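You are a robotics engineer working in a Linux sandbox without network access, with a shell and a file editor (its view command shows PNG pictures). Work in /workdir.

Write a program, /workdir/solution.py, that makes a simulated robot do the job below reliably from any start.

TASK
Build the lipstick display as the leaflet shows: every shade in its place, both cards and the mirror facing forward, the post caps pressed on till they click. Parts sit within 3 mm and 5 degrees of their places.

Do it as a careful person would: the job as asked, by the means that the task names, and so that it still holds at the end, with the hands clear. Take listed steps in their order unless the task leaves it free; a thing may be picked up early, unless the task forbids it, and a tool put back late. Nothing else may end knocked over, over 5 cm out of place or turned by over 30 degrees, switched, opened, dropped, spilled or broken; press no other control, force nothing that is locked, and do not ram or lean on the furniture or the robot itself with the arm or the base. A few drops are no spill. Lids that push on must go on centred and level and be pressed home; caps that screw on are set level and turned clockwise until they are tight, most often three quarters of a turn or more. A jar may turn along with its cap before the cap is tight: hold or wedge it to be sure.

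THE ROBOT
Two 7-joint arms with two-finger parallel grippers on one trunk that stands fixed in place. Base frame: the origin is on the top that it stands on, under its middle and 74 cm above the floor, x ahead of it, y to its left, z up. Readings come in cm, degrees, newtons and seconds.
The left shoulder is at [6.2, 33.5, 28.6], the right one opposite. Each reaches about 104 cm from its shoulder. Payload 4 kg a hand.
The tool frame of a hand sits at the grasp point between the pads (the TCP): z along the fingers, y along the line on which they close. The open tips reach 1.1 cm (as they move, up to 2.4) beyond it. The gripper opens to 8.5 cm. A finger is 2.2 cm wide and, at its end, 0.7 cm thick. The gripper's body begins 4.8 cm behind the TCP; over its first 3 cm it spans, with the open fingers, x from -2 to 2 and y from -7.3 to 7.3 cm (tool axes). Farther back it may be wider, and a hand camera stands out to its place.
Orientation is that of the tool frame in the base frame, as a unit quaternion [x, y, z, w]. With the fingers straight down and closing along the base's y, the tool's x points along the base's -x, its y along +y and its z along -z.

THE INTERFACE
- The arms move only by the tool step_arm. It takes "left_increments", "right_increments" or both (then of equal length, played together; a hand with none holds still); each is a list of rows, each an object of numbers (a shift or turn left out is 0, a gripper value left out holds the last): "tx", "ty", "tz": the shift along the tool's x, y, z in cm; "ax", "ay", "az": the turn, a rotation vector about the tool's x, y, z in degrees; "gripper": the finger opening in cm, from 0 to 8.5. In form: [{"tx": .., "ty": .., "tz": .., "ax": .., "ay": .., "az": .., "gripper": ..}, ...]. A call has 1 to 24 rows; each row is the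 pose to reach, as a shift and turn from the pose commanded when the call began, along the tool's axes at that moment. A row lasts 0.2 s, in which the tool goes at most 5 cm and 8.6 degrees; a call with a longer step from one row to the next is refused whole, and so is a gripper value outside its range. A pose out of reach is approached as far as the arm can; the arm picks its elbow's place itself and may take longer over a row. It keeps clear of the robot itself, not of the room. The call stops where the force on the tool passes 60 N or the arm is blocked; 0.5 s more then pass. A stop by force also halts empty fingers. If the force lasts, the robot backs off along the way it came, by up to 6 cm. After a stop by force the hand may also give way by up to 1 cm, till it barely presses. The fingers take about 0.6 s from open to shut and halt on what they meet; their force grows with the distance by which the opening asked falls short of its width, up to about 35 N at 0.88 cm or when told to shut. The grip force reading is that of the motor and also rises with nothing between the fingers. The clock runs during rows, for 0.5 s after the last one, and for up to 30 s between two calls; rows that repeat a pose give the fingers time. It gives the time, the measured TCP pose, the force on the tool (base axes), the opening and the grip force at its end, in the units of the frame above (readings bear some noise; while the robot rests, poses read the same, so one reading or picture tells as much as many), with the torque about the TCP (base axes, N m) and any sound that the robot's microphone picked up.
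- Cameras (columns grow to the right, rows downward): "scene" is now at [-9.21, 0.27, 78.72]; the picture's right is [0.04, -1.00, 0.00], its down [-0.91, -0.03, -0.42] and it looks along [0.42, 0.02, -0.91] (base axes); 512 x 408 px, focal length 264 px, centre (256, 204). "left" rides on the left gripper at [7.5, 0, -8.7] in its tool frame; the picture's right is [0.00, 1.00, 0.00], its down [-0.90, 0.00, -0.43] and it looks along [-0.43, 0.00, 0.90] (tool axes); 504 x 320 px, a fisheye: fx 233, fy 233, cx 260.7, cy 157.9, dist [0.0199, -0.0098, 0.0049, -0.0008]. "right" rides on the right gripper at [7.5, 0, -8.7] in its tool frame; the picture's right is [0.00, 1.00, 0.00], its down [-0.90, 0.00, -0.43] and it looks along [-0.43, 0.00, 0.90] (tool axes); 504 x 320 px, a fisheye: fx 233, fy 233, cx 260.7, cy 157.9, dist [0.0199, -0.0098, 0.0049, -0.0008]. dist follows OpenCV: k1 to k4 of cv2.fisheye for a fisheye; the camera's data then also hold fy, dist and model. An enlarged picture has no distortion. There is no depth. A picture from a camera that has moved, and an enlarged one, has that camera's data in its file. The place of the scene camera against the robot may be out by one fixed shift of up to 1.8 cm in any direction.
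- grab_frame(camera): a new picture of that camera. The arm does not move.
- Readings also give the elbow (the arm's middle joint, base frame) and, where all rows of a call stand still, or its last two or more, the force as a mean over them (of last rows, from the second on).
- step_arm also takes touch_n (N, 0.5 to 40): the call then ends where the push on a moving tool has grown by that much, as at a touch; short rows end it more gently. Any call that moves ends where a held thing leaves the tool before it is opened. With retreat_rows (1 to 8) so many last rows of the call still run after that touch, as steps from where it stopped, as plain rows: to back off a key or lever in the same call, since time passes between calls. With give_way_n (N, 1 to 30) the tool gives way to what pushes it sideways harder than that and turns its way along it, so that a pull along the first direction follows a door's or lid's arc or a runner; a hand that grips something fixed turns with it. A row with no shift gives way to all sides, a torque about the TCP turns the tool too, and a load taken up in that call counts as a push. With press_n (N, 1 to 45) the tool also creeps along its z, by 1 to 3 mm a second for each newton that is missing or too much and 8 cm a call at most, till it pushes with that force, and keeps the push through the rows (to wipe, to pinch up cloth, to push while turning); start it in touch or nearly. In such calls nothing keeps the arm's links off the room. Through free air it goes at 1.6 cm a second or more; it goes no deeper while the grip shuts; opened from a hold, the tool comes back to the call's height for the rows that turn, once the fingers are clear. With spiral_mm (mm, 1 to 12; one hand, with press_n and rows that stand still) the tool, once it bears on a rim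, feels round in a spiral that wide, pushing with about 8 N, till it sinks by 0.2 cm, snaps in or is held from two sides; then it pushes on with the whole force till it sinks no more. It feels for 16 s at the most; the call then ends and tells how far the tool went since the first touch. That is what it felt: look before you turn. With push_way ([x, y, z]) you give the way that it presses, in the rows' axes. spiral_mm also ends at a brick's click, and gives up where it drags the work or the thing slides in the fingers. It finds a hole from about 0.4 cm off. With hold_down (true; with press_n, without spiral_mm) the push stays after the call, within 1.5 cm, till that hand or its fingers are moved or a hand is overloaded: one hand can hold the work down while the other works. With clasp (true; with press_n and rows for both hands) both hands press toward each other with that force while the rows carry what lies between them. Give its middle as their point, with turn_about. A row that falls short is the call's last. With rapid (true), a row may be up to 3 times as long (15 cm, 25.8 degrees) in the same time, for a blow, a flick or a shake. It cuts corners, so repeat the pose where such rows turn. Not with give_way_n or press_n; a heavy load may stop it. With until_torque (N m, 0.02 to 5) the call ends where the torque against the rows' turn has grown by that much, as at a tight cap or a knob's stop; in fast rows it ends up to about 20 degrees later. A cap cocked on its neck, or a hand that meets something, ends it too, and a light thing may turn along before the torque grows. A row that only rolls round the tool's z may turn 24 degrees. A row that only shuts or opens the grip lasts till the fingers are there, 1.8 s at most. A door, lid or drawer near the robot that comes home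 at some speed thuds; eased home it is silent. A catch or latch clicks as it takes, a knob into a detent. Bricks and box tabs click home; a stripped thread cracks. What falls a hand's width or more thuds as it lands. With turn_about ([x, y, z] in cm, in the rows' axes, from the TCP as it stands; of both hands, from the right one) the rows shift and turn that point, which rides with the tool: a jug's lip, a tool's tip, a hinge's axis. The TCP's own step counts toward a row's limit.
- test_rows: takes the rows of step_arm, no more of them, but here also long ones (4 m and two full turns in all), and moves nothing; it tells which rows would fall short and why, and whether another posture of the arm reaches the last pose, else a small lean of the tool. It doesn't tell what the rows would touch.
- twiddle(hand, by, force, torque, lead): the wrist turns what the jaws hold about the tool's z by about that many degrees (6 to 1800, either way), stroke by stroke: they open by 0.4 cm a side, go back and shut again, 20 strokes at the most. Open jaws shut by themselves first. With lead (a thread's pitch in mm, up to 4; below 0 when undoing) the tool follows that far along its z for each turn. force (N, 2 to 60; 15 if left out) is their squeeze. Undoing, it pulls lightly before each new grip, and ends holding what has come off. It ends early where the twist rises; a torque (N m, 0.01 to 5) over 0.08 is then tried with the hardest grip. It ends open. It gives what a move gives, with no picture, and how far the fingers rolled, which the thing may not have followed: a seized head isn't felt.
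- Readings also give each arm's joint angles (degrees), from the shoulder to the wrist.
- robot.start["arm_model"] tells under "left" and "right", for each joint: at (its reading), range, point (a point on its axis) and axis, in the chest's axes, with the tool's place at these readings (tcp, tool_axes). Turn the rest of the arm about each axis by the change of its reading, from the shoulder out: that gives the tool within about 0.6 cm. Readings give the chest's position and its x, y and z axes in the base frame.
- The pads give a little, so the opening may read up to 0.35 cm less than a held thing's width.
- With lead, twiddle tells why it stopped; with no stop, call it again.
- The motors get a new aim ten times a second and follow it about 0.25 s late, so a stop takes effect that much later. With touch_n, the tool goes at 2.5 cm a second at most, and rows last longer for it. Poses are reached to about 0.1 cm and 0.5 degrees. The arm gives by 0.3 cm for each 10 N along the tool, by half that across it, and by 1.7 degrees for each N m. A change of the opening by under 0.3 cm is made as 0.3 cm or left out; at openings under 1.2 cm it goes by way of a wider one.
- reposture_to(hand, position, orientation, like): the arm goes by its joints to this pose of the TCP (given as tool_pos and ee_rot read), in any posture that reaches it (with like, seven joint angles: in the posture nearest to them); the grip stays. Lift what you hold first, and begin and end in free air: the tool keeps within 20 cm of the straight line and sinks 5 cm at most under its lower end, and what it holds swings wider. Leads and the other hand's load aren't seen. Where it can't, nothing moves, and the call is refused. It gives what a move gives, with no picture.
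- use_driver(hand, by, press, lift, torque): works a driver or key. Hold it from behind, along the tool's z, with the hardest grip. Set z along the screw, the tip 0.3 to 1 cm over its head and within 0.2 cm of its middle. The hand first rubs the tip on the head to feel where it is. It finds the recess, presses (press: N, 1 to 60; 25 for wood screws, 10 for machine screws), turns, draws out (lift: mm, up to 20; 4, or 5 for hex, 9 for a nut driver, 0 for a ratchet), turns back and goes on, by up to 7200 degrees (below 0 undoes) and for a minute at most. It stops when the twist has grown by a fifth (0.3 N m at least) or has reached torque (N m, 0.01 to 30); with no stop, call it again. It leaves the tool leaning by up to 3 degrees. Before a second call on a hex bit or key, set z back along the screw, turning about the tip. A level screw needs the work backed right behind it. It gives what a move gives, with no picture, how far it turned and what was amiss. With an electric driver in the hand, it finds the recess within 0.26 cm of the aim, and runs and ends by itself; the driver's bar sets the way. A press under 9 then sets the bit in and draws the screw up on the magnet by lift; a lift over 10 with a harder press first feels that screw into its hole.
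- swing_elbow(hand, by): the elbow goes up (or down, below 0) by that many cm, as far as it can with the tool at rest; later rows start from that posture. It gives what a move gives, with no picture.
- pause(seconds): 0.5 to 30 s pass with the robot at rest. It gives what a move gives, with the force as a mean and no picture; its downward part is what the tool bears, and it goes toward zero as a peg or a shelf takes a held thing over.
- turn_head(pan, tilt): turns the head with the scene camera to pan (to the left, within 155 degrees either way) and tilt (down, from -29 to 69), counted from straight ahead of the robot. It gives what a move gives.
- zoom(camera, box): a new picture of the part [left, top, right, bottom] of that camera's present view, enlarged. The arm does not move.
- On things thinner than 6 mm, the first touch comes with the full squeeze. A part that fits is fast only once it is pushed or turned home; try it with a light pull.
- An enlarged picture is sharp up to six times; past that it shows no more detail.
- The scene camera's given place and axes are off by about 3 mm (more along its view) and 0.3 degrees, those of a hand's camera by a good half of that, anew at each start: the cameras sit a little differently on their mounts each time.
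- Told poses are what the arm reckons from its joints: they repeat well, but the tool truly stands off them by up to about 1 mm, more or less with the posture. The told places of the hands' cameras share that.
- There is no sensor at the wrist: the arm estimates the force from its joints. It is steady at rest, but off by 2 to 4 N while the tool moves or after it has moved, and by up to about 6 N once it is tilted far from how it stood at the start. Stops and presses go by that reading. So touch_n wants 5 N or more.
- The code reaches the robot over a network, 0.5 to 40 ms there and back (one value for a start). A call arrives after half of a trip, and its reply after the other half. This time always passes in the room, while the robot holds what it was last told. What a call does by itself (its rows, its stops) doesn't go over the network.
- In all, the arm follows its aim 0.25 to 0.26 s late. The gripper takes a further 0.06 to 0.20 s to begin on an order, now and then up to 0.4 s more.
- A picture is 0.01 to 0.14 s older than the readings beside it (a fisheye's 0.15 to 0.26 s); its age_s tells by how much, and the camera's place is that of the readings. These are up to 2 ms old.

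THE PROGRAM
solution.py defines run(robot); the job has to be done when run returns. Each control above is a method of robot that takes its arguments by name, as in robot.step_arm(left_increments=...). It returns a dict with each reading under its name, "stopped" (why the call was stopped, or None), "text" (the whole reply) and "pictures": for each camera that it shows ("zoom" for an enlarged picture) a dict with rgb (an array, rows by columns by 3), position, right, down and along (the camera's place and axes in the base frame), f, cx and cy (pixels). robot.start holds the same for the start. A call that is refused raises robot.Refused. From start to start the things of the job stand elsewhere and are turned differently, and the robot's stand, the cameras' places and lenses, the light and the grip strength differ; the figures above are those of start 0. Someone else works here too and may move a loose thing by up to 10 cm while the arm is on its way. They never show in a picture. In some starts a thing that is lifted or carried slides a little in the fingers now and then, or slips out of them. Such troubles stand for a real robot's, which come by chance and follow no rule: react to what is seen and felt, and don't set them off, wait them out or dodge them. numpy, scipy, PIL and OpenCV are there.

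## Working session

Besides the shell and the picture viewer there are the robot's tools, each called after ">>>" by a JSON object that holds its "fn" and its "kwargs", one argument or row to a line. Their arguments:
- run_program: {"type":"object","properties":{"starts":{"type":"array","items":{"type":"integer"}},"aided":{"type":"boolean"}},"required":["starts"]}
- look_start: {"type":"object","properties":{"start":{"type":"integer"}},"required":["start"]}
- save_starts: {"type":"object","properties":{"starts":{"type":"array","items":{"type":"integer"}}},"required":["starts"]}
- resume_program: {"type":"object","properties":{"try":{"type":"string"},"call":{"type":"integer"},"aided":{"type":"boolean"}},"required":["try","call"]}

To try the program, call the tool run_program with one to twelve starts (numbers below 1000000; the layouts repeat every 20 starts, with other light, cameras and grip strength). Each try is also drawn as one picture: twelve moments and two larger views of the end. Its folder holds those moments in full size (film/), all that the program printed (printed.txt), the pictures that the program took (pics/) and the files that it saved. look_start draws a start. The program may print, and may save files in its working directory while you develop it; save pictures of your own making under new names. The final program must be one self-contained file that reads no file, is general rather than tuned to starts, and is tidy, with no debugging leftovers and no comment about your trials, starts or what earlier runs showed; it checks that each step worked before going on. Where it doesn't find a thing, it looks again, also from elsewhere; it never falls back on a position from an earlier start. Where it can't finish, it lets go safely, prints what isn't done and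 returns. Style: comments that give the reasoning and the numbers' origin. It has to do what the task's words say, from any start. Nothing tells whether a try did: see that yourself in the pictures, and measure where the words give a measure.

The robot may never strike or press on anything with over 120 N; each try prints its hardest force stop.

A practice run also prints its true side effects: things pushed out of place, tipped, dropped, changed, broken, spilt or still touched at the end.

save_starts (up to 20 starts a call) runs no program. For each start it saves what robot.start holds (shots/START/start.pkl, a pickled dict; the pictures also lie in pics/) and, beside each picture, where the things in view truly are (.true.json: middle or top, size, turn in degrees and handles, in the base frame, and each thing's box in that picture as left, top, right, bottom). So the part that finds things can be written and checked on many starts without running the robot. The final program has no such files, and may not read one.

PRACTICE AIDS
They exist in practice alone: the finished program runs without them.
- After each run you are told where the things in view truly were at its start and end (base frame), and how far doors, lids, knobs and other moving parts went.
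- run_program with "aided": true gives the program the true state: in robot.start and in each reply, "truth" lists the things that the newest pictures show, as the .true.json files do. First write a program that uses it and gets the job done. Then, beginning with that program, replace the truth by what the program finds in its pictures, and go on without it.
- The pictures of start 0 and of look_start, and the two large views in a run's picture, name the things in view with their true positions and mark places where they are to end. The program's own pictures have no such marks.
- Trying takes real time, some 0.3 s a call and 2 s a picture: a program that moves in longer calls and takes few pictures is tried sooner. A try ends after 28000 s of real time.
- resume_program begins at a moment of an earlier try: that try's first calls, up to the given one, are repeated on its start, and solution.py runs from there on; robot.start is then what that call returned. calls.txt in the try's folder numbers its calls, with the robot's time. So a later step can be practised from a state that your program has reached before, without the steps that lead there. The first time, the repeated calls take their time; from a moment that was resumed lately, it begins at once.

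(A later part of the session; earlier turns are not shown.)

View /workdir/runs/068_start80/film.png

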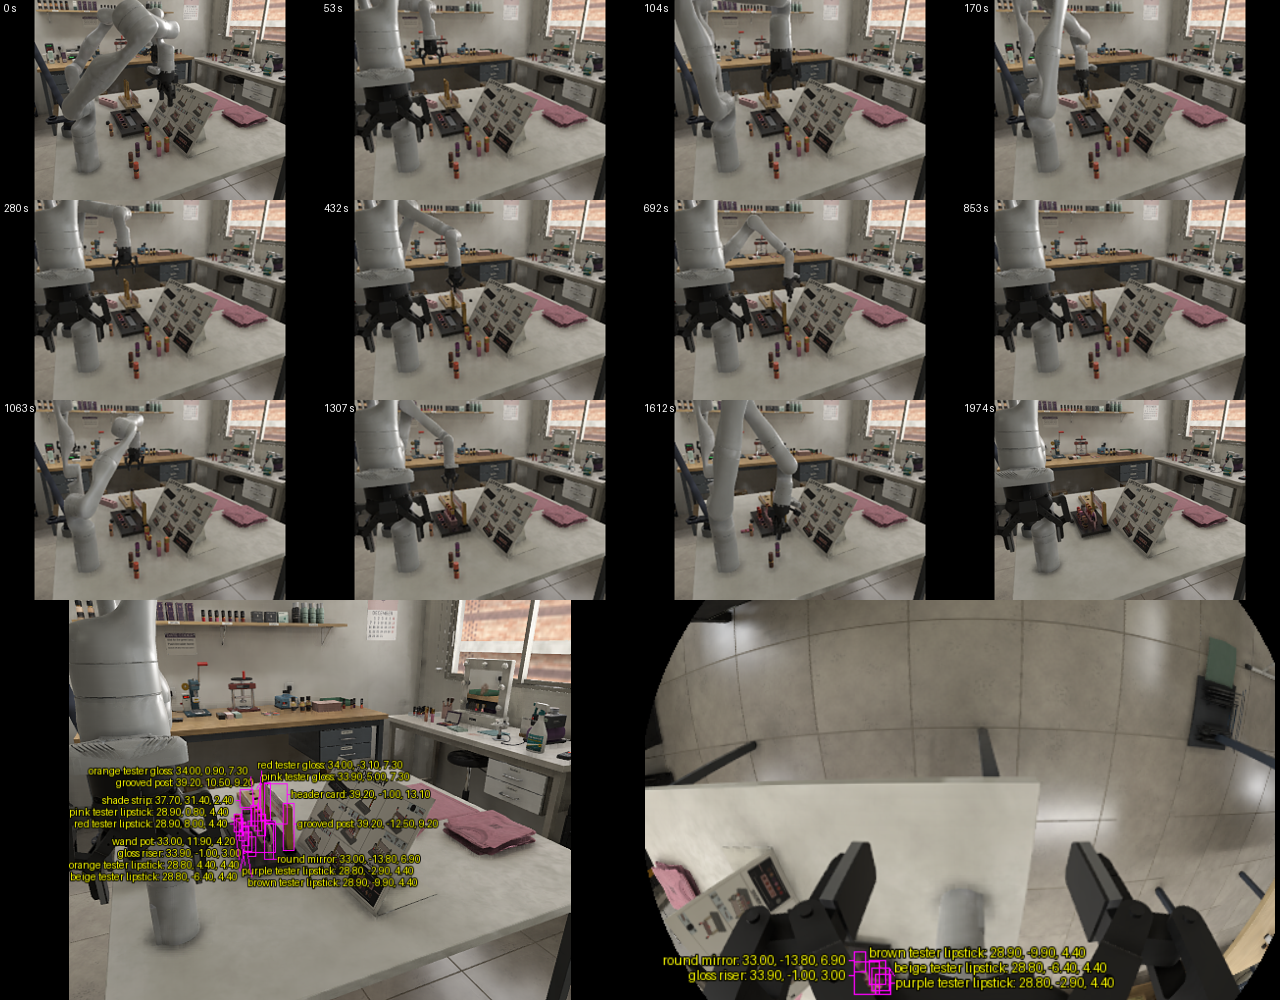

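```bash
cd /workdir && cat dev/sheet.py && ls runs/068_start80 runs/068_start80/film && ls runs/068_start80/pics | grep png | awk -F_ '{printf "%s ",$1}' | cut -c1-3000
```

```text
# contact sheet of a run's pictures between two call numbers
import sys,glob,re
from PIL import Image, ImageDraw
d=sys.argv[1]; a,b=int(sys.argv[2]),int(sys.argv[3]); S=int(sys.argv[4]) if len(sys.argv)>4 else 200
ps=[(int(re.findall(r'/(\d+)_',p)[-1]),p) for p in glob.glob(f'/workdir/runs/{d}/pics/*.png')]
ps=sorted(x for x in ps if a<=x[0]<=b)
n=1600//S
o=Image.new('RGB',(S*n,S*((len(ps)+n-1)//n)),'white')
for k,(c,p) in enumerate(ps):
    i=Image.open(p).convert('RGB'); i.thumbnail((S,S)); ImageDraw.Draw(i).text((3,3),p.split('/')[-1],fill='cyan'); o.paste(i,(S*(k%n),S*(k//n)))
o.save('/workdir/tmp/a.png'); print(len(ps),o.size)
runs/068_start80:
calls.txt
film
film.png
pics
printed.txt
solution.py

runs/068_start80/film:
00_0s.png
01_53s.png
02_104s.png
03_170s.png
04_280s.png
05_432s.png
06_692s.png
07_853s.png
08_1063s.png
09_1307s.png
10_1612s.png
11_1974s.png
000 000 000 022 023 031 032 040 041 050 051 059 060 068 069 077 078 096 097 1005 1006 1013 1014 1022 1030 1038 1046 1054 1062 106 107 1082 1086 1090 1094 1104 1105 1111 1120 1125 1129 1139 1142 1143 1149 1153 1162 1166 116 1170 117 1181 1184 1185 1191 1195 1204 1208 1212 1221 1224 1225 1231 1236 1245 1249 1253 125 1262 1265 1266 126 1272 1276 1294 1298 1302 1312 1315 1316 1322 1326 1335 1339 1343 1347 1359 135 1367 136 1375 1384 1388 1392 1402 1405 1406 1412 1416 1428 1432 1436 1445 1448 1449 144 1455 1459 145 1476 1480 1484 1496 1499 1500 1506 1510 1519 1523 1527 153 1541 1549 154 1557 1567 1571 1575 1585 1588 1589 1595 1599 1608 1612 1616 1624 1627 1628 1634 1638 163 1649 1653 1657 1667 1670 1671 1677 1681 1691 1695 1699 1703 1711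 1718 172 1736 1740 1744 1748 1759 1795 1799 1803 1811 1814 1815 1821 1825 182 191 200 208 217 225 245 253 262 270 279 287 296 304 315 320 324 334 337 338 344 349 358 362 366 378 381 382 388 392 403 407 411 421 422 426 430 431 436 439 450 460 464 468 472 482 485 486 491 495 496 501 505 506 511 515 516 522 526 527 532 536 537 542 546 547 552 557 558 563 567 568 573 577 578 583 587 588 593 598 599 604 608 609 614 618 619 624 628 629 634 639 640 645 649 650 655 659 660 665 669 670 675 679 680 686 690 691 696 700 701 706 715 722 731 739 747 756 761 765 769 778 781 782 788 792 822 827 831 835 849 856 865 873 881 897 898 905 906 913 914 922 923 930 931 938 939 946 947 963 964 971 972 979 980 987 988 996 997 
```

```bash
cd /workdir && python3 dev/sheet.py 068_start80 455 720 200
```

```text
72 (1600, 1800)
```

View /workdir/tmp/a.png

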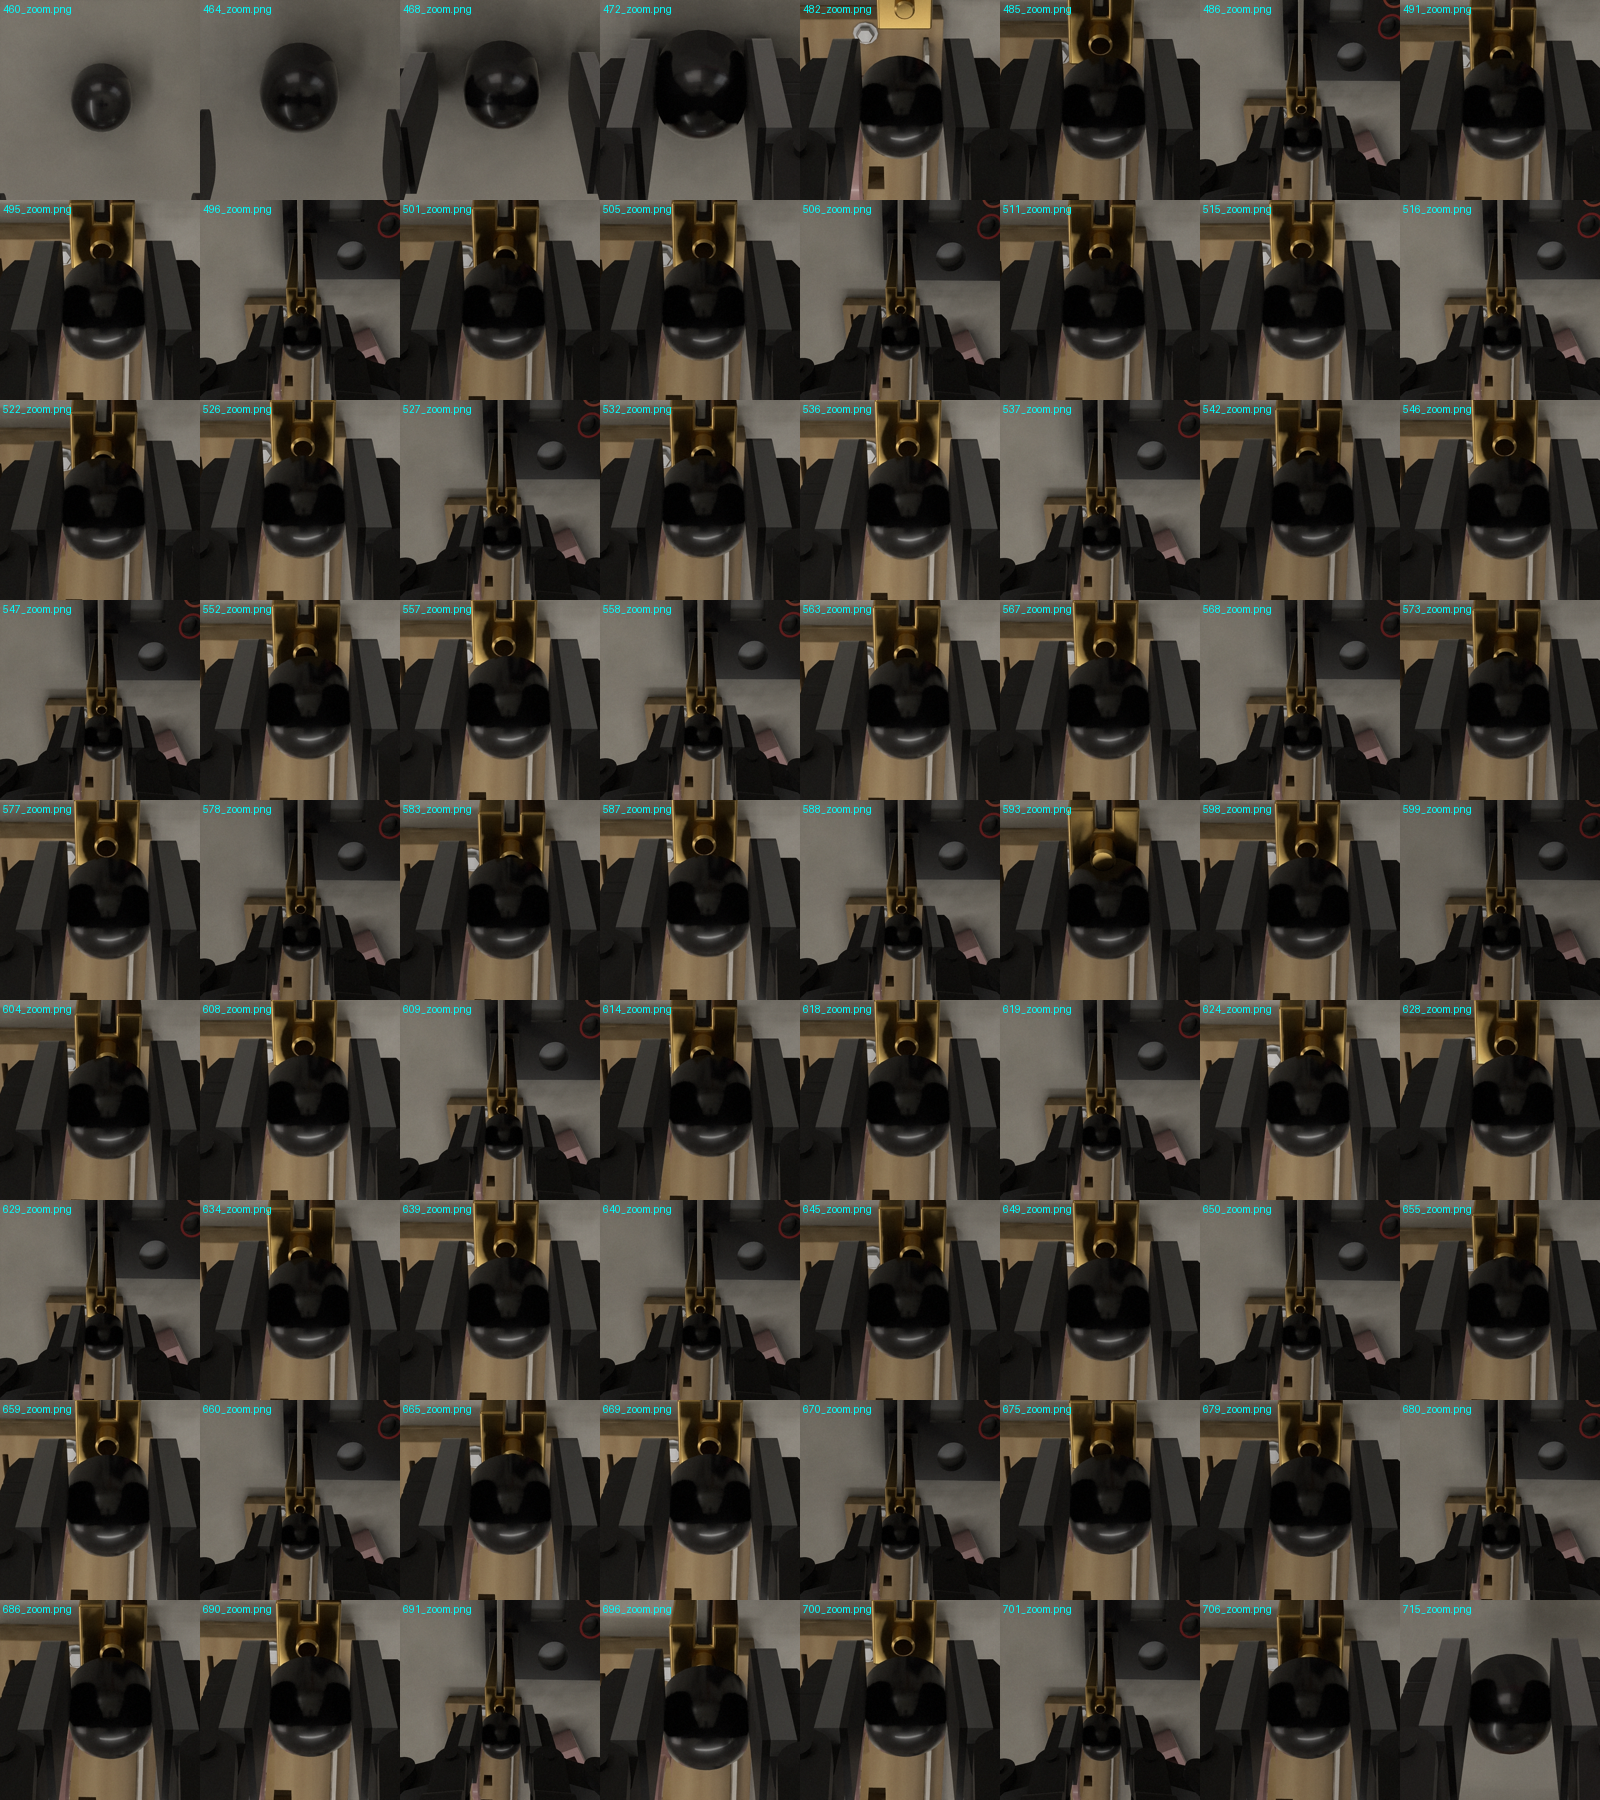

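```bash
cd /workdir && python3 dev/sheet.py 068_start80 721 1070 200 && cp tmp/a.png tmp/a2.png && python3 dev/sheet.py 068_start80 1335 1385 400 && cp tmp/a.png tmp/a3.png; cat src/b_view.py src/d_shapes.py src/f_fit.py; sed -n 30,60p dev/sv.py
```

```text
56 (1600, 1400)
8 (1600, 800)


# ---------------------------------------------------------------------------------------------------------------------
# Pictures
# ---------------------------------------------------------------------------------------------------------------------

# The hand camera in the tool frame, from the robot's description; its axes are the picture's right, down and along.
CAMERA_MOUNT = pose((7.5, 0, -8.7), np.array([[0, -0.9028, -0.43], [1, 0, 0], [0, -0.43, 0.9028]]))


def camera_pose(picture):
    """The camera's pose as a picture tells it, with the rounded axes made square again."""
    left, _, right = np.linalg.svd(np.array([picture["right"], picture["down"], picture["along"]], float).T)
    return pose(picture["position"], left @ right)


def fisheye_pixels(lens, points):
    """Where points, given in the camera's frame, lie in the plain picture of a hand camera."""
    aside = np.hypot(points[:, 0], points[:, 1]) + 1e-9
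    angle = np.arctan2(aside, points[:, 2])
    radius = lens["f"] * angle * (1 + sum(k * angle ** (2 * i + 2) for i, k in enumerate(lens.get("dist", ()))))
    return points[:, :2] * (radius / aside)[:, None] + (lens["cx"], lens["cy"])


def sample(image, pixels):
    """The image's values at a table (rows by columns by 2) of pixels."""
    return cv2.remap(image, pixels.astype(np.float32), None, cv2.INTER_LINEAR, borderMode=cv2.BORDER_REPLICATE)


class View:
    """An enlarged picture (these have no distortion) with the poses of its camera and of the hand."""

    def __init__(self, picture, camera, hand, opening):
        self.rgb = np.asarray(picture["rgb"], np.uint8)
        self.focal = picture["f"]
        # Pixel centres lie at half numbers in the camera's data and at whole ones in an array.
        self.middle = np.array([picture["cx"], picture["cy"]]) - 0.5
        self.camera, self.hand, self.opening = camera, hand, opening
        self.likenesses = {}

    @property
    def eye(self):
        return self.camera[:3, 3]

    @cached_property
    def smooth(self):
        """The picture with less grain, and with its dark parts stretched so that edges show on the black base."""
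        return cv2.GaussianBlur(np.sqrt(self.rgb.astype(np.float32) + 5), (0, 0), 1.0)

    @cached_property
    def grain(self):
        """The slope from which on a change in the smooth picture is more likely an edge than grain or shade."""
        return 0.06 + 2 * np.median(norm(np.diff(self.smooth[::4], axis=1)))

    @cached_property
    def fingers(self):
        return placed(finger_solids(self.opening), self.hand, 0.1)

    @cached_property
    def weight(self):
        """How much each pixel counts: the steeper it looks down the more, and not at all where a finger is."""
        rays = np.dstack([*(np.indices(self.rgb.shape[:2])[::-1] - self.middle[:, None, None]) / self.focal,
                          np.ones(self.rgb.shape[:2])])
        return np.clip(-unit(rays) @ self.camera[2, :3], 0, 1).astype(np.float32) ** 2 * self.beside(self.fingers)

    def beside(self, solids):
        """For each pixel 0 if one of the solids covers it, else 1."""
        mask = np.ones(self.rgb.shape[:2], np.float32)
        for solid in solids:
            corners = solid.skin(100 if solid.shape == "box" else solid.half[0] / 2)
            corners = corners[carry(inverse(self.camera), corners)[:, 2] > 1]
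            if len(corners):
                cv2.fillConvexPoly(mask, cv2.convexHull(self.pixels(corners).astype(np.int32)), 0)
        return mask

    def pixels(self, points, camera=None):
        camera = self.camera if camera is None else camera
        local = (np.asarray(points, float) - camera[:3, 3]) @ camera[:3, :3]
        return self.middle + self.focal * local[..., :2] / np.maximum(local[..., 2:], 1e-3)

    def holds(self, pixels, border=2):
        return np.all((pixels >= border) & (pixels < np.array(self.rgb.shape[1::-1]) - 1 - border), axis=-1)


# ---------------------------------------------------------------------------------------------------------------------
# Shapes: every thing is a few boxes and drums. They serve both to find it in a picture and to keep clear of it.
# ---------------------------------------------------------------------------------------------------------------------

def circle(radius, z, x=0.0, y=0.0, count=12):
    angles = np.arange(count) * 2 * np.pi / count
    return np.c_[x + radius * np.cos(angles), y + radius * np.sin(angles), np.full(count, z)]


def lattice(xs, ys, zs):
    return np.array(list(itertools.product(xs, ys, zs)), float)


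def line(middle, way, half):
    """Points along an edge, short of its rounded corners, and the way from each to the next."""
    reach = max(half - 0.15, half / 3)
    steps = np.linspace(-reach, reach, 8 if reach < 3 else 16)
    return middle + steps[:, None] * way, np.tile(way * (steps[1] - steps[0]), (len(steps), 1))


@dataclass
class Solid:
    shape: str              # "box" or "drum"; one of no height is a mere outline, such as the rim of a hole
    frame: np.ndarray       # its middle and axes in the frame of its thing
    half: np.ndarray
    sharp: bool = True      # whether its edges are known well enough to go by
    bevel: float = 0.0      # the radius to which a box's edges are rounded, or that of a dome that tops a drum

    def gaps(self, points):
        """How far the points lie outside it (below 0: inside)."""
        local = np.abs(carry(inverse(self.frame), points))
        over = local - self.half
        if self.shape == "drum":
            over = np.stack([norm(local[..., :2]) - self.half[0], over[..., 2]], -1)
        return norm(np.maximum(over, 0)) + np.minimum(over.max(-1), 0)

    def hides(self, points, eye):
        """Which points it hides from the eye. It is taken a little thinner, so that it does not hide its own edges."""
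        half = self.half - 0.04 - 0.3 * self.bevel
        if half.min() <= 0:
            return np.zeros(len(points), bool)
        start = carry(inverse(self.frame), points)
        way = carry(inverse(self.frame), eye) - start + 1e-9
        ends = np.sort([(-half - start) / way, (half - start) / way], axis=0)
        enter, leave = ends[0].max(-1), ends[1].min(-1)
        if self.shape == "drum":
            square = (way[:, :2] ** 2).sum(-1)
            middle = -(start * way)[:, :2].sum(-1) / square
            chord = middle ** 2 - ((start[:, :2] ** 2).sum(-1) - half[0] ** 2) / square
            chord = np.sign(chord) * np.sqrt(np.abs(chord))
            enter, leave = np.maximum(enter, middle - chord), np.minimum(leave, middle + chord)
        return np.maximum(enter, 0) < np.minimum(leave, 1)

    def edges(self, eye):
        """Points on the edges that face the eye, and for each the way to the next one along its edge."""
        pieces = (self.box_edges if self.shape == "box" else self.drum_edges)(carry(inverse(self.frame), eye))
        points, ways = map(np.vstack, zip(*pieces, np.zeros((2, 0, 3))))
        return carry(self.frame, points), ways @ self.frame[:3, :3].T

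    def box_edges(self, eye):
        half, axes = self.half, np.eye(3)
        for axis in range(3 if half[2] else 2):
            one, two = (other for other in range(3) if other != axis)
            for a, b in itertools.product((1, -1), (1, -1) if half[two] else (1,)):
                faces = int(a * eye[one] > half[one]) + int(b * eye[two] > half[two])
                outward = a * axes[one] + b * axes[two]
                core = outward * (half - self.bevel)
                if faces == 1:      # an outline lies where the line of sight grazes the rounding
                    graze = cross(axes[axis], eye - core)
                    outward = graze * np.sign(graze @ outward)
                if faces:
                    yield line(core + self.bevel * unit(outward), axes[axis], half[axis])

    def drum_edges(self, eye):
        (radius, _, half), ring, arc = self.half, circle(1, 0, count=30), np.radians(12) * self.half[0]
        for level in (-1,) if self.bevel else (1, -1) if half else (1,):
            seen = ring[(ring @ eye > radius) | (level * eye[2] > half)]
            yield radius * seen + level * half * UP, arc * seen[:, (1, 0, 2)] * (-1, 1, 0)
        for side in (1, -1) if half and norm(eye[:2]) > radius else ():
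            angle = np.arctan2(eye[1], eye[0]) + side * np.arccos(radius / norm(eye[:2]))
            yield line((radius * np.cos(angle), radius * np.sin(angle), -self.bevel / 2), UP, half - self.bevel / 2)
        if self.bevel:
            centre = (half - radius) * UP
            toward, share = unit(eye - centre), radius / norm(eye - centre)
            across = unit(cross(toward, (0.6, 0.8, 0)))
            ring = ring @ np.array([across, cross(toward, across), toward])
            outline = radius * (share * toward + np.sqrt(1 - share ** 2) * ring)
            yield (centre + outline)[outline[:, 2] > 0], arc * np.cross(toward, ring)[outline[:, 2] > 0]

    def skin(self, spacing):
        """Points all over its surface."""
        counts = np.ceil(2 * self.half / spacing).astype(int) + 1 + (self.shape == "drum")
        grid = lattice(*(np.linspace(-1, 1, count) for count in counts))
        grid = grid[np.abs(grid).max(-1) == 1]
        if self.shape == "drum":
            grid[:, :2] = unit(grid[:, :2]) * np.abs(grid[:, :2]).max(-1, keepdims=True)
        return carry(self.frame, grid * self.half)


def box(depth, width, low, high, x=0.0, y=0.0, sharp=True, bevel=0.0):
    return Solid("box", shift(x, y, (low + high) / 2), np.array([depth, width, high - low]) / 2, sharp, bevel)


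def drum(diameter, low, high, x=0.0, y=0.0, sharp=True, bevel=0.0):
    return Solid("drum", shift(x, y, (low + high) / 2), np.array([diameter, diameter, high - low]) / 2, sharp, bevel)


def placed(solids, frame, grown=0.0):
    return [Solid(solid.shape, frame @ solid.frame, solid.half + grown, solid.sharp, solid.bevel) for solid in solids]


# ---------------------------------------------------------------------------------------------------------------------
# Fitting a shape to the edges in pictures
# ---------------------------------------------------------------------------------------------------------------------

def moved(frame, change):
    """The frame after a small change: a shift (first three numbers) and a turn along its own axes."""
    return frame @ shift(*change[:3]) @ turn(*change[3:])


class Edges:
    """The edges of a shape that one view should show, and how sharply the picture changes to either side of them."""
    STEP = 0.5      # pixels between two samples across an edge

    def __init__(self, view, solids, frame, reach, screens=()):
        eye = carry(inverse(frame), view.eye)
        points, ways = map(np.vstack, zip(*(solid.edges(eye) for solid in solids if solid.sharp)))
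        world = carry(frame, points)
        pixels = view.pixels(world)
        along = view.pixels(carry(frame, points + 0.01 * unit(ways))) - pixels
        scale = view.focal / norm(world - view.eye)     # pixels in a cm
        keep = view.holds(pixels, 6) & (norm(along) > 0.002 * scale)        # an edge seen end-on tells nothing
        for solid in placed(solids, frame) + view.fingers + list(screens):
            keep[keep] = ~solid.hides(world[keep], view.eye)
        self.view, self.points, self.pixels, self.scale = view, points[keep], pixels[keep], scale[keep]
        along = unit(along[keep])
        self.across = along[:, ::-1] * (1, -1)
        half = int(reach * scale.mean() / self.STEP) + 6
        self.steps = np.arange(-half, half + 1) * self.STEP
        self.slope = np.zeros((len(self.points), len(self.steps)))
        if len(self.points):
            spots = self.pixels[:, None] + self.steps[:, None] * self.across[:, None]
            profile = np.mean([sample(view.smooth, spots + tap * along[:, None]) for tap in (-3, -1.5, 0, 1.5, 3)], 0)
            self.slope[:, 1:-1] = norm(profile[:, 2:] - profile[:, :-2])
        # Weak and strong edges count nearly alike: gloss makes some very strong, and shade hides others.
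        crest = cv2.dilate(self.slope, np.ones((1, 3))) == self.slope if len(self.points) else False
        self.crests = np.where(crest, self.slope ** 2 / (self.slope ** 2 + view.grain ** 2), 0)

    def offsets(self, frame, camera=None):
        """How far across themselves the edges move in the picture when the shape takes this pose."""
        return ((self.view.pixels(carry(frame, self.points), camera) - self.pixels) * self.across).sum(-1)

    def match(self, frame, window):
        """Takes for each point the best edge within about window cm of where this pose puts it."""
        spread = np.maximum(window * self.scale, 1.2)[:, None]
        worth = self.crests * np.exp(-0.5 * ((self.steps - self.offsets(frame)[:, None]) / spread) ** 2)
        rows, best = np.arange(len(worth)), np.clip(worth.argmax(1), 1, len(self.steps) - 2)
        before, at, after = (self.slope[rows, best + i] for i in (-1, 0, 1))
        vertex = np.clip((after - before) / (2 * np.maximum(2 * at - before - after, 1e-9)), -1, 1)
        self.found, self.worth = self.steps[best] + self.STEP * vertex, worth[rows, best]

    def misses(self, frame, camera=None):
        """The matched edges' distances from the shape at this pose, in cm."""
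        return (self.offsets(frame, camera) - self.found) / self.scale * np.sqrt(self.worth)


def fit(solids, frame, views, reach, screens=()):
    """The pose near frame at which the solids' edges lie best on those of the views, and the share of edges found.

    reach tells for each shift and turn along the frame's axes how far off the pose may be; 0 holds it fixed."""
    reach, first = np.array(reach, float), frame
    free = np.flatnonzero(reach)

    def changed(numbers):
        change = np.zeros(6)
        change[free] = numbers
        return moved(first, change)

    size = max(norm(solid.frame[:3, 3]) + norm(solid.half) for solid in solids)
    span = min(norm(reach[:3]) + np.radians(norm(reach[3:])) * size, 1.5)
    seen = [edges for edges in (Edges(view, solids, frame, span, screens) for view in views) if len(edges.points)]
    if not seen:
        return frame, 0.0
    # First a search over the whole reach, with the edges' motion taken as linear, in rounds that narrow it down.
    rates = [np.array([edges.offsets(changed(step * 0.1)) * 10 for step in np.diag(reach[free])]) for edges in seen]
    count = max(int(6000 ** (1 / len(free))) // 2, 2)
    grid = np.array(list(itertools.product(np.linspace(-1, 1, 2 * min(count, 15) + 1), repeat=len(free))))
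    numbers = np.zeros(len(free))
    for share in (1, 0.3):
        trials, score = numbers + share * grid, 0
        for edges, rate in zip(seen, rates):
            blur = max(share * np.abs(rate).max(0).mean() / count / edges.STEP / 2, 2)
            worth = cv2.GaussianBlur(edges.crests, (0, 1), blur) * blur
            spots = np.clip((trials @ rate - edges.steps[0]) / edges.STEP + 0.5, 0, len(edges.steps) - 1).astype(int)
            score = score + worth[np.arange(len(worth)), spots].sum(1)
        numbers = trials[np.argmax(score * (1 - 0.03 * (trials ** 2).sum(1)))]
    numbers = numbers * reach[free]
    for window in (0.06, 0.04, 0.03):
        frame = changed(numbers)
        seen = [edges for edges in (Edges(view, solids, frame, 0.2, screens) for view in views) if len(edges.points)]
        if not seen:
            return first, 0.0
        for edges in seen:
            edges.match(frame, window)
        numbers = least_squares(
            lambda x: np.concatenate([edges.misses(changed(x)) for edges in seen] + [0.02 * x / reach[free]]),
            numbers, loss="soft_l1", f_scale=0.015, x_scale=reach[free]).x
    return changed(numbers), float(np.concatenate([edges.worth for edges in seen]).mean())


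def support(solids, frame, views, screens):
    """How many more of the solids' edges the views bear out than not."""
    seen = [edges for edges in (Edges(view, solids, frame, 0.2, screens) for view in views) if len(edges.points)]
    for edges in seen:
        edges.match(frame, 0.04)
    return sum((2 * edges.worth - 1).sum() for edges in seen)
def draw(v,solids,frame,scale=2,im=None,col=(0,255,0),gain=1,screens=(),crop=False):
    if im is None: im=cv2.resize(u8(255*(np.clip(v.rgb/255*gain,0,1))**.75),None,fx=scale,fy=scale,interpolation=cv2.INTER_CUBIC)
    e=Edges(v,solids,frame,.1,screens)
    for p in e.pixels:
        cv2.circle(im,tuple((((p+.5)*scale-.5)*16).astype(int)),14,col,-1,cv2.LINE_AA,4)
    if crop and len(e.pixels):
        lo=np.maximum((e.pixels.min(0)*scale-crop).astype(int),0); hi=(e.pixels.max(0)*scale+crop).astype(int)
        im=im[lo[1]:hi[1],lo[0]:hi[0]]
    return im
def rect(v,frame,x0,x1,y0,y1,z,res):
    xs=x1-(np.arange(int(round((x1-x0)/res)))+.5)*res; ys=y1-(np.arange(int(round((y1-y0)/res)))+.5)*res
    X,Y=np.meshgrid(xs,ys,indexing='ij')
    return cv2.remap(v.rgb,v.pixels(carry(frame,np.stack([X,Y,np.full_like(X,z)],-1))).astype('float32'),None,cv2.INTER_CUBIC)
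np.set_printoptions(precision=3,suppress=True,linewidth=160)
```

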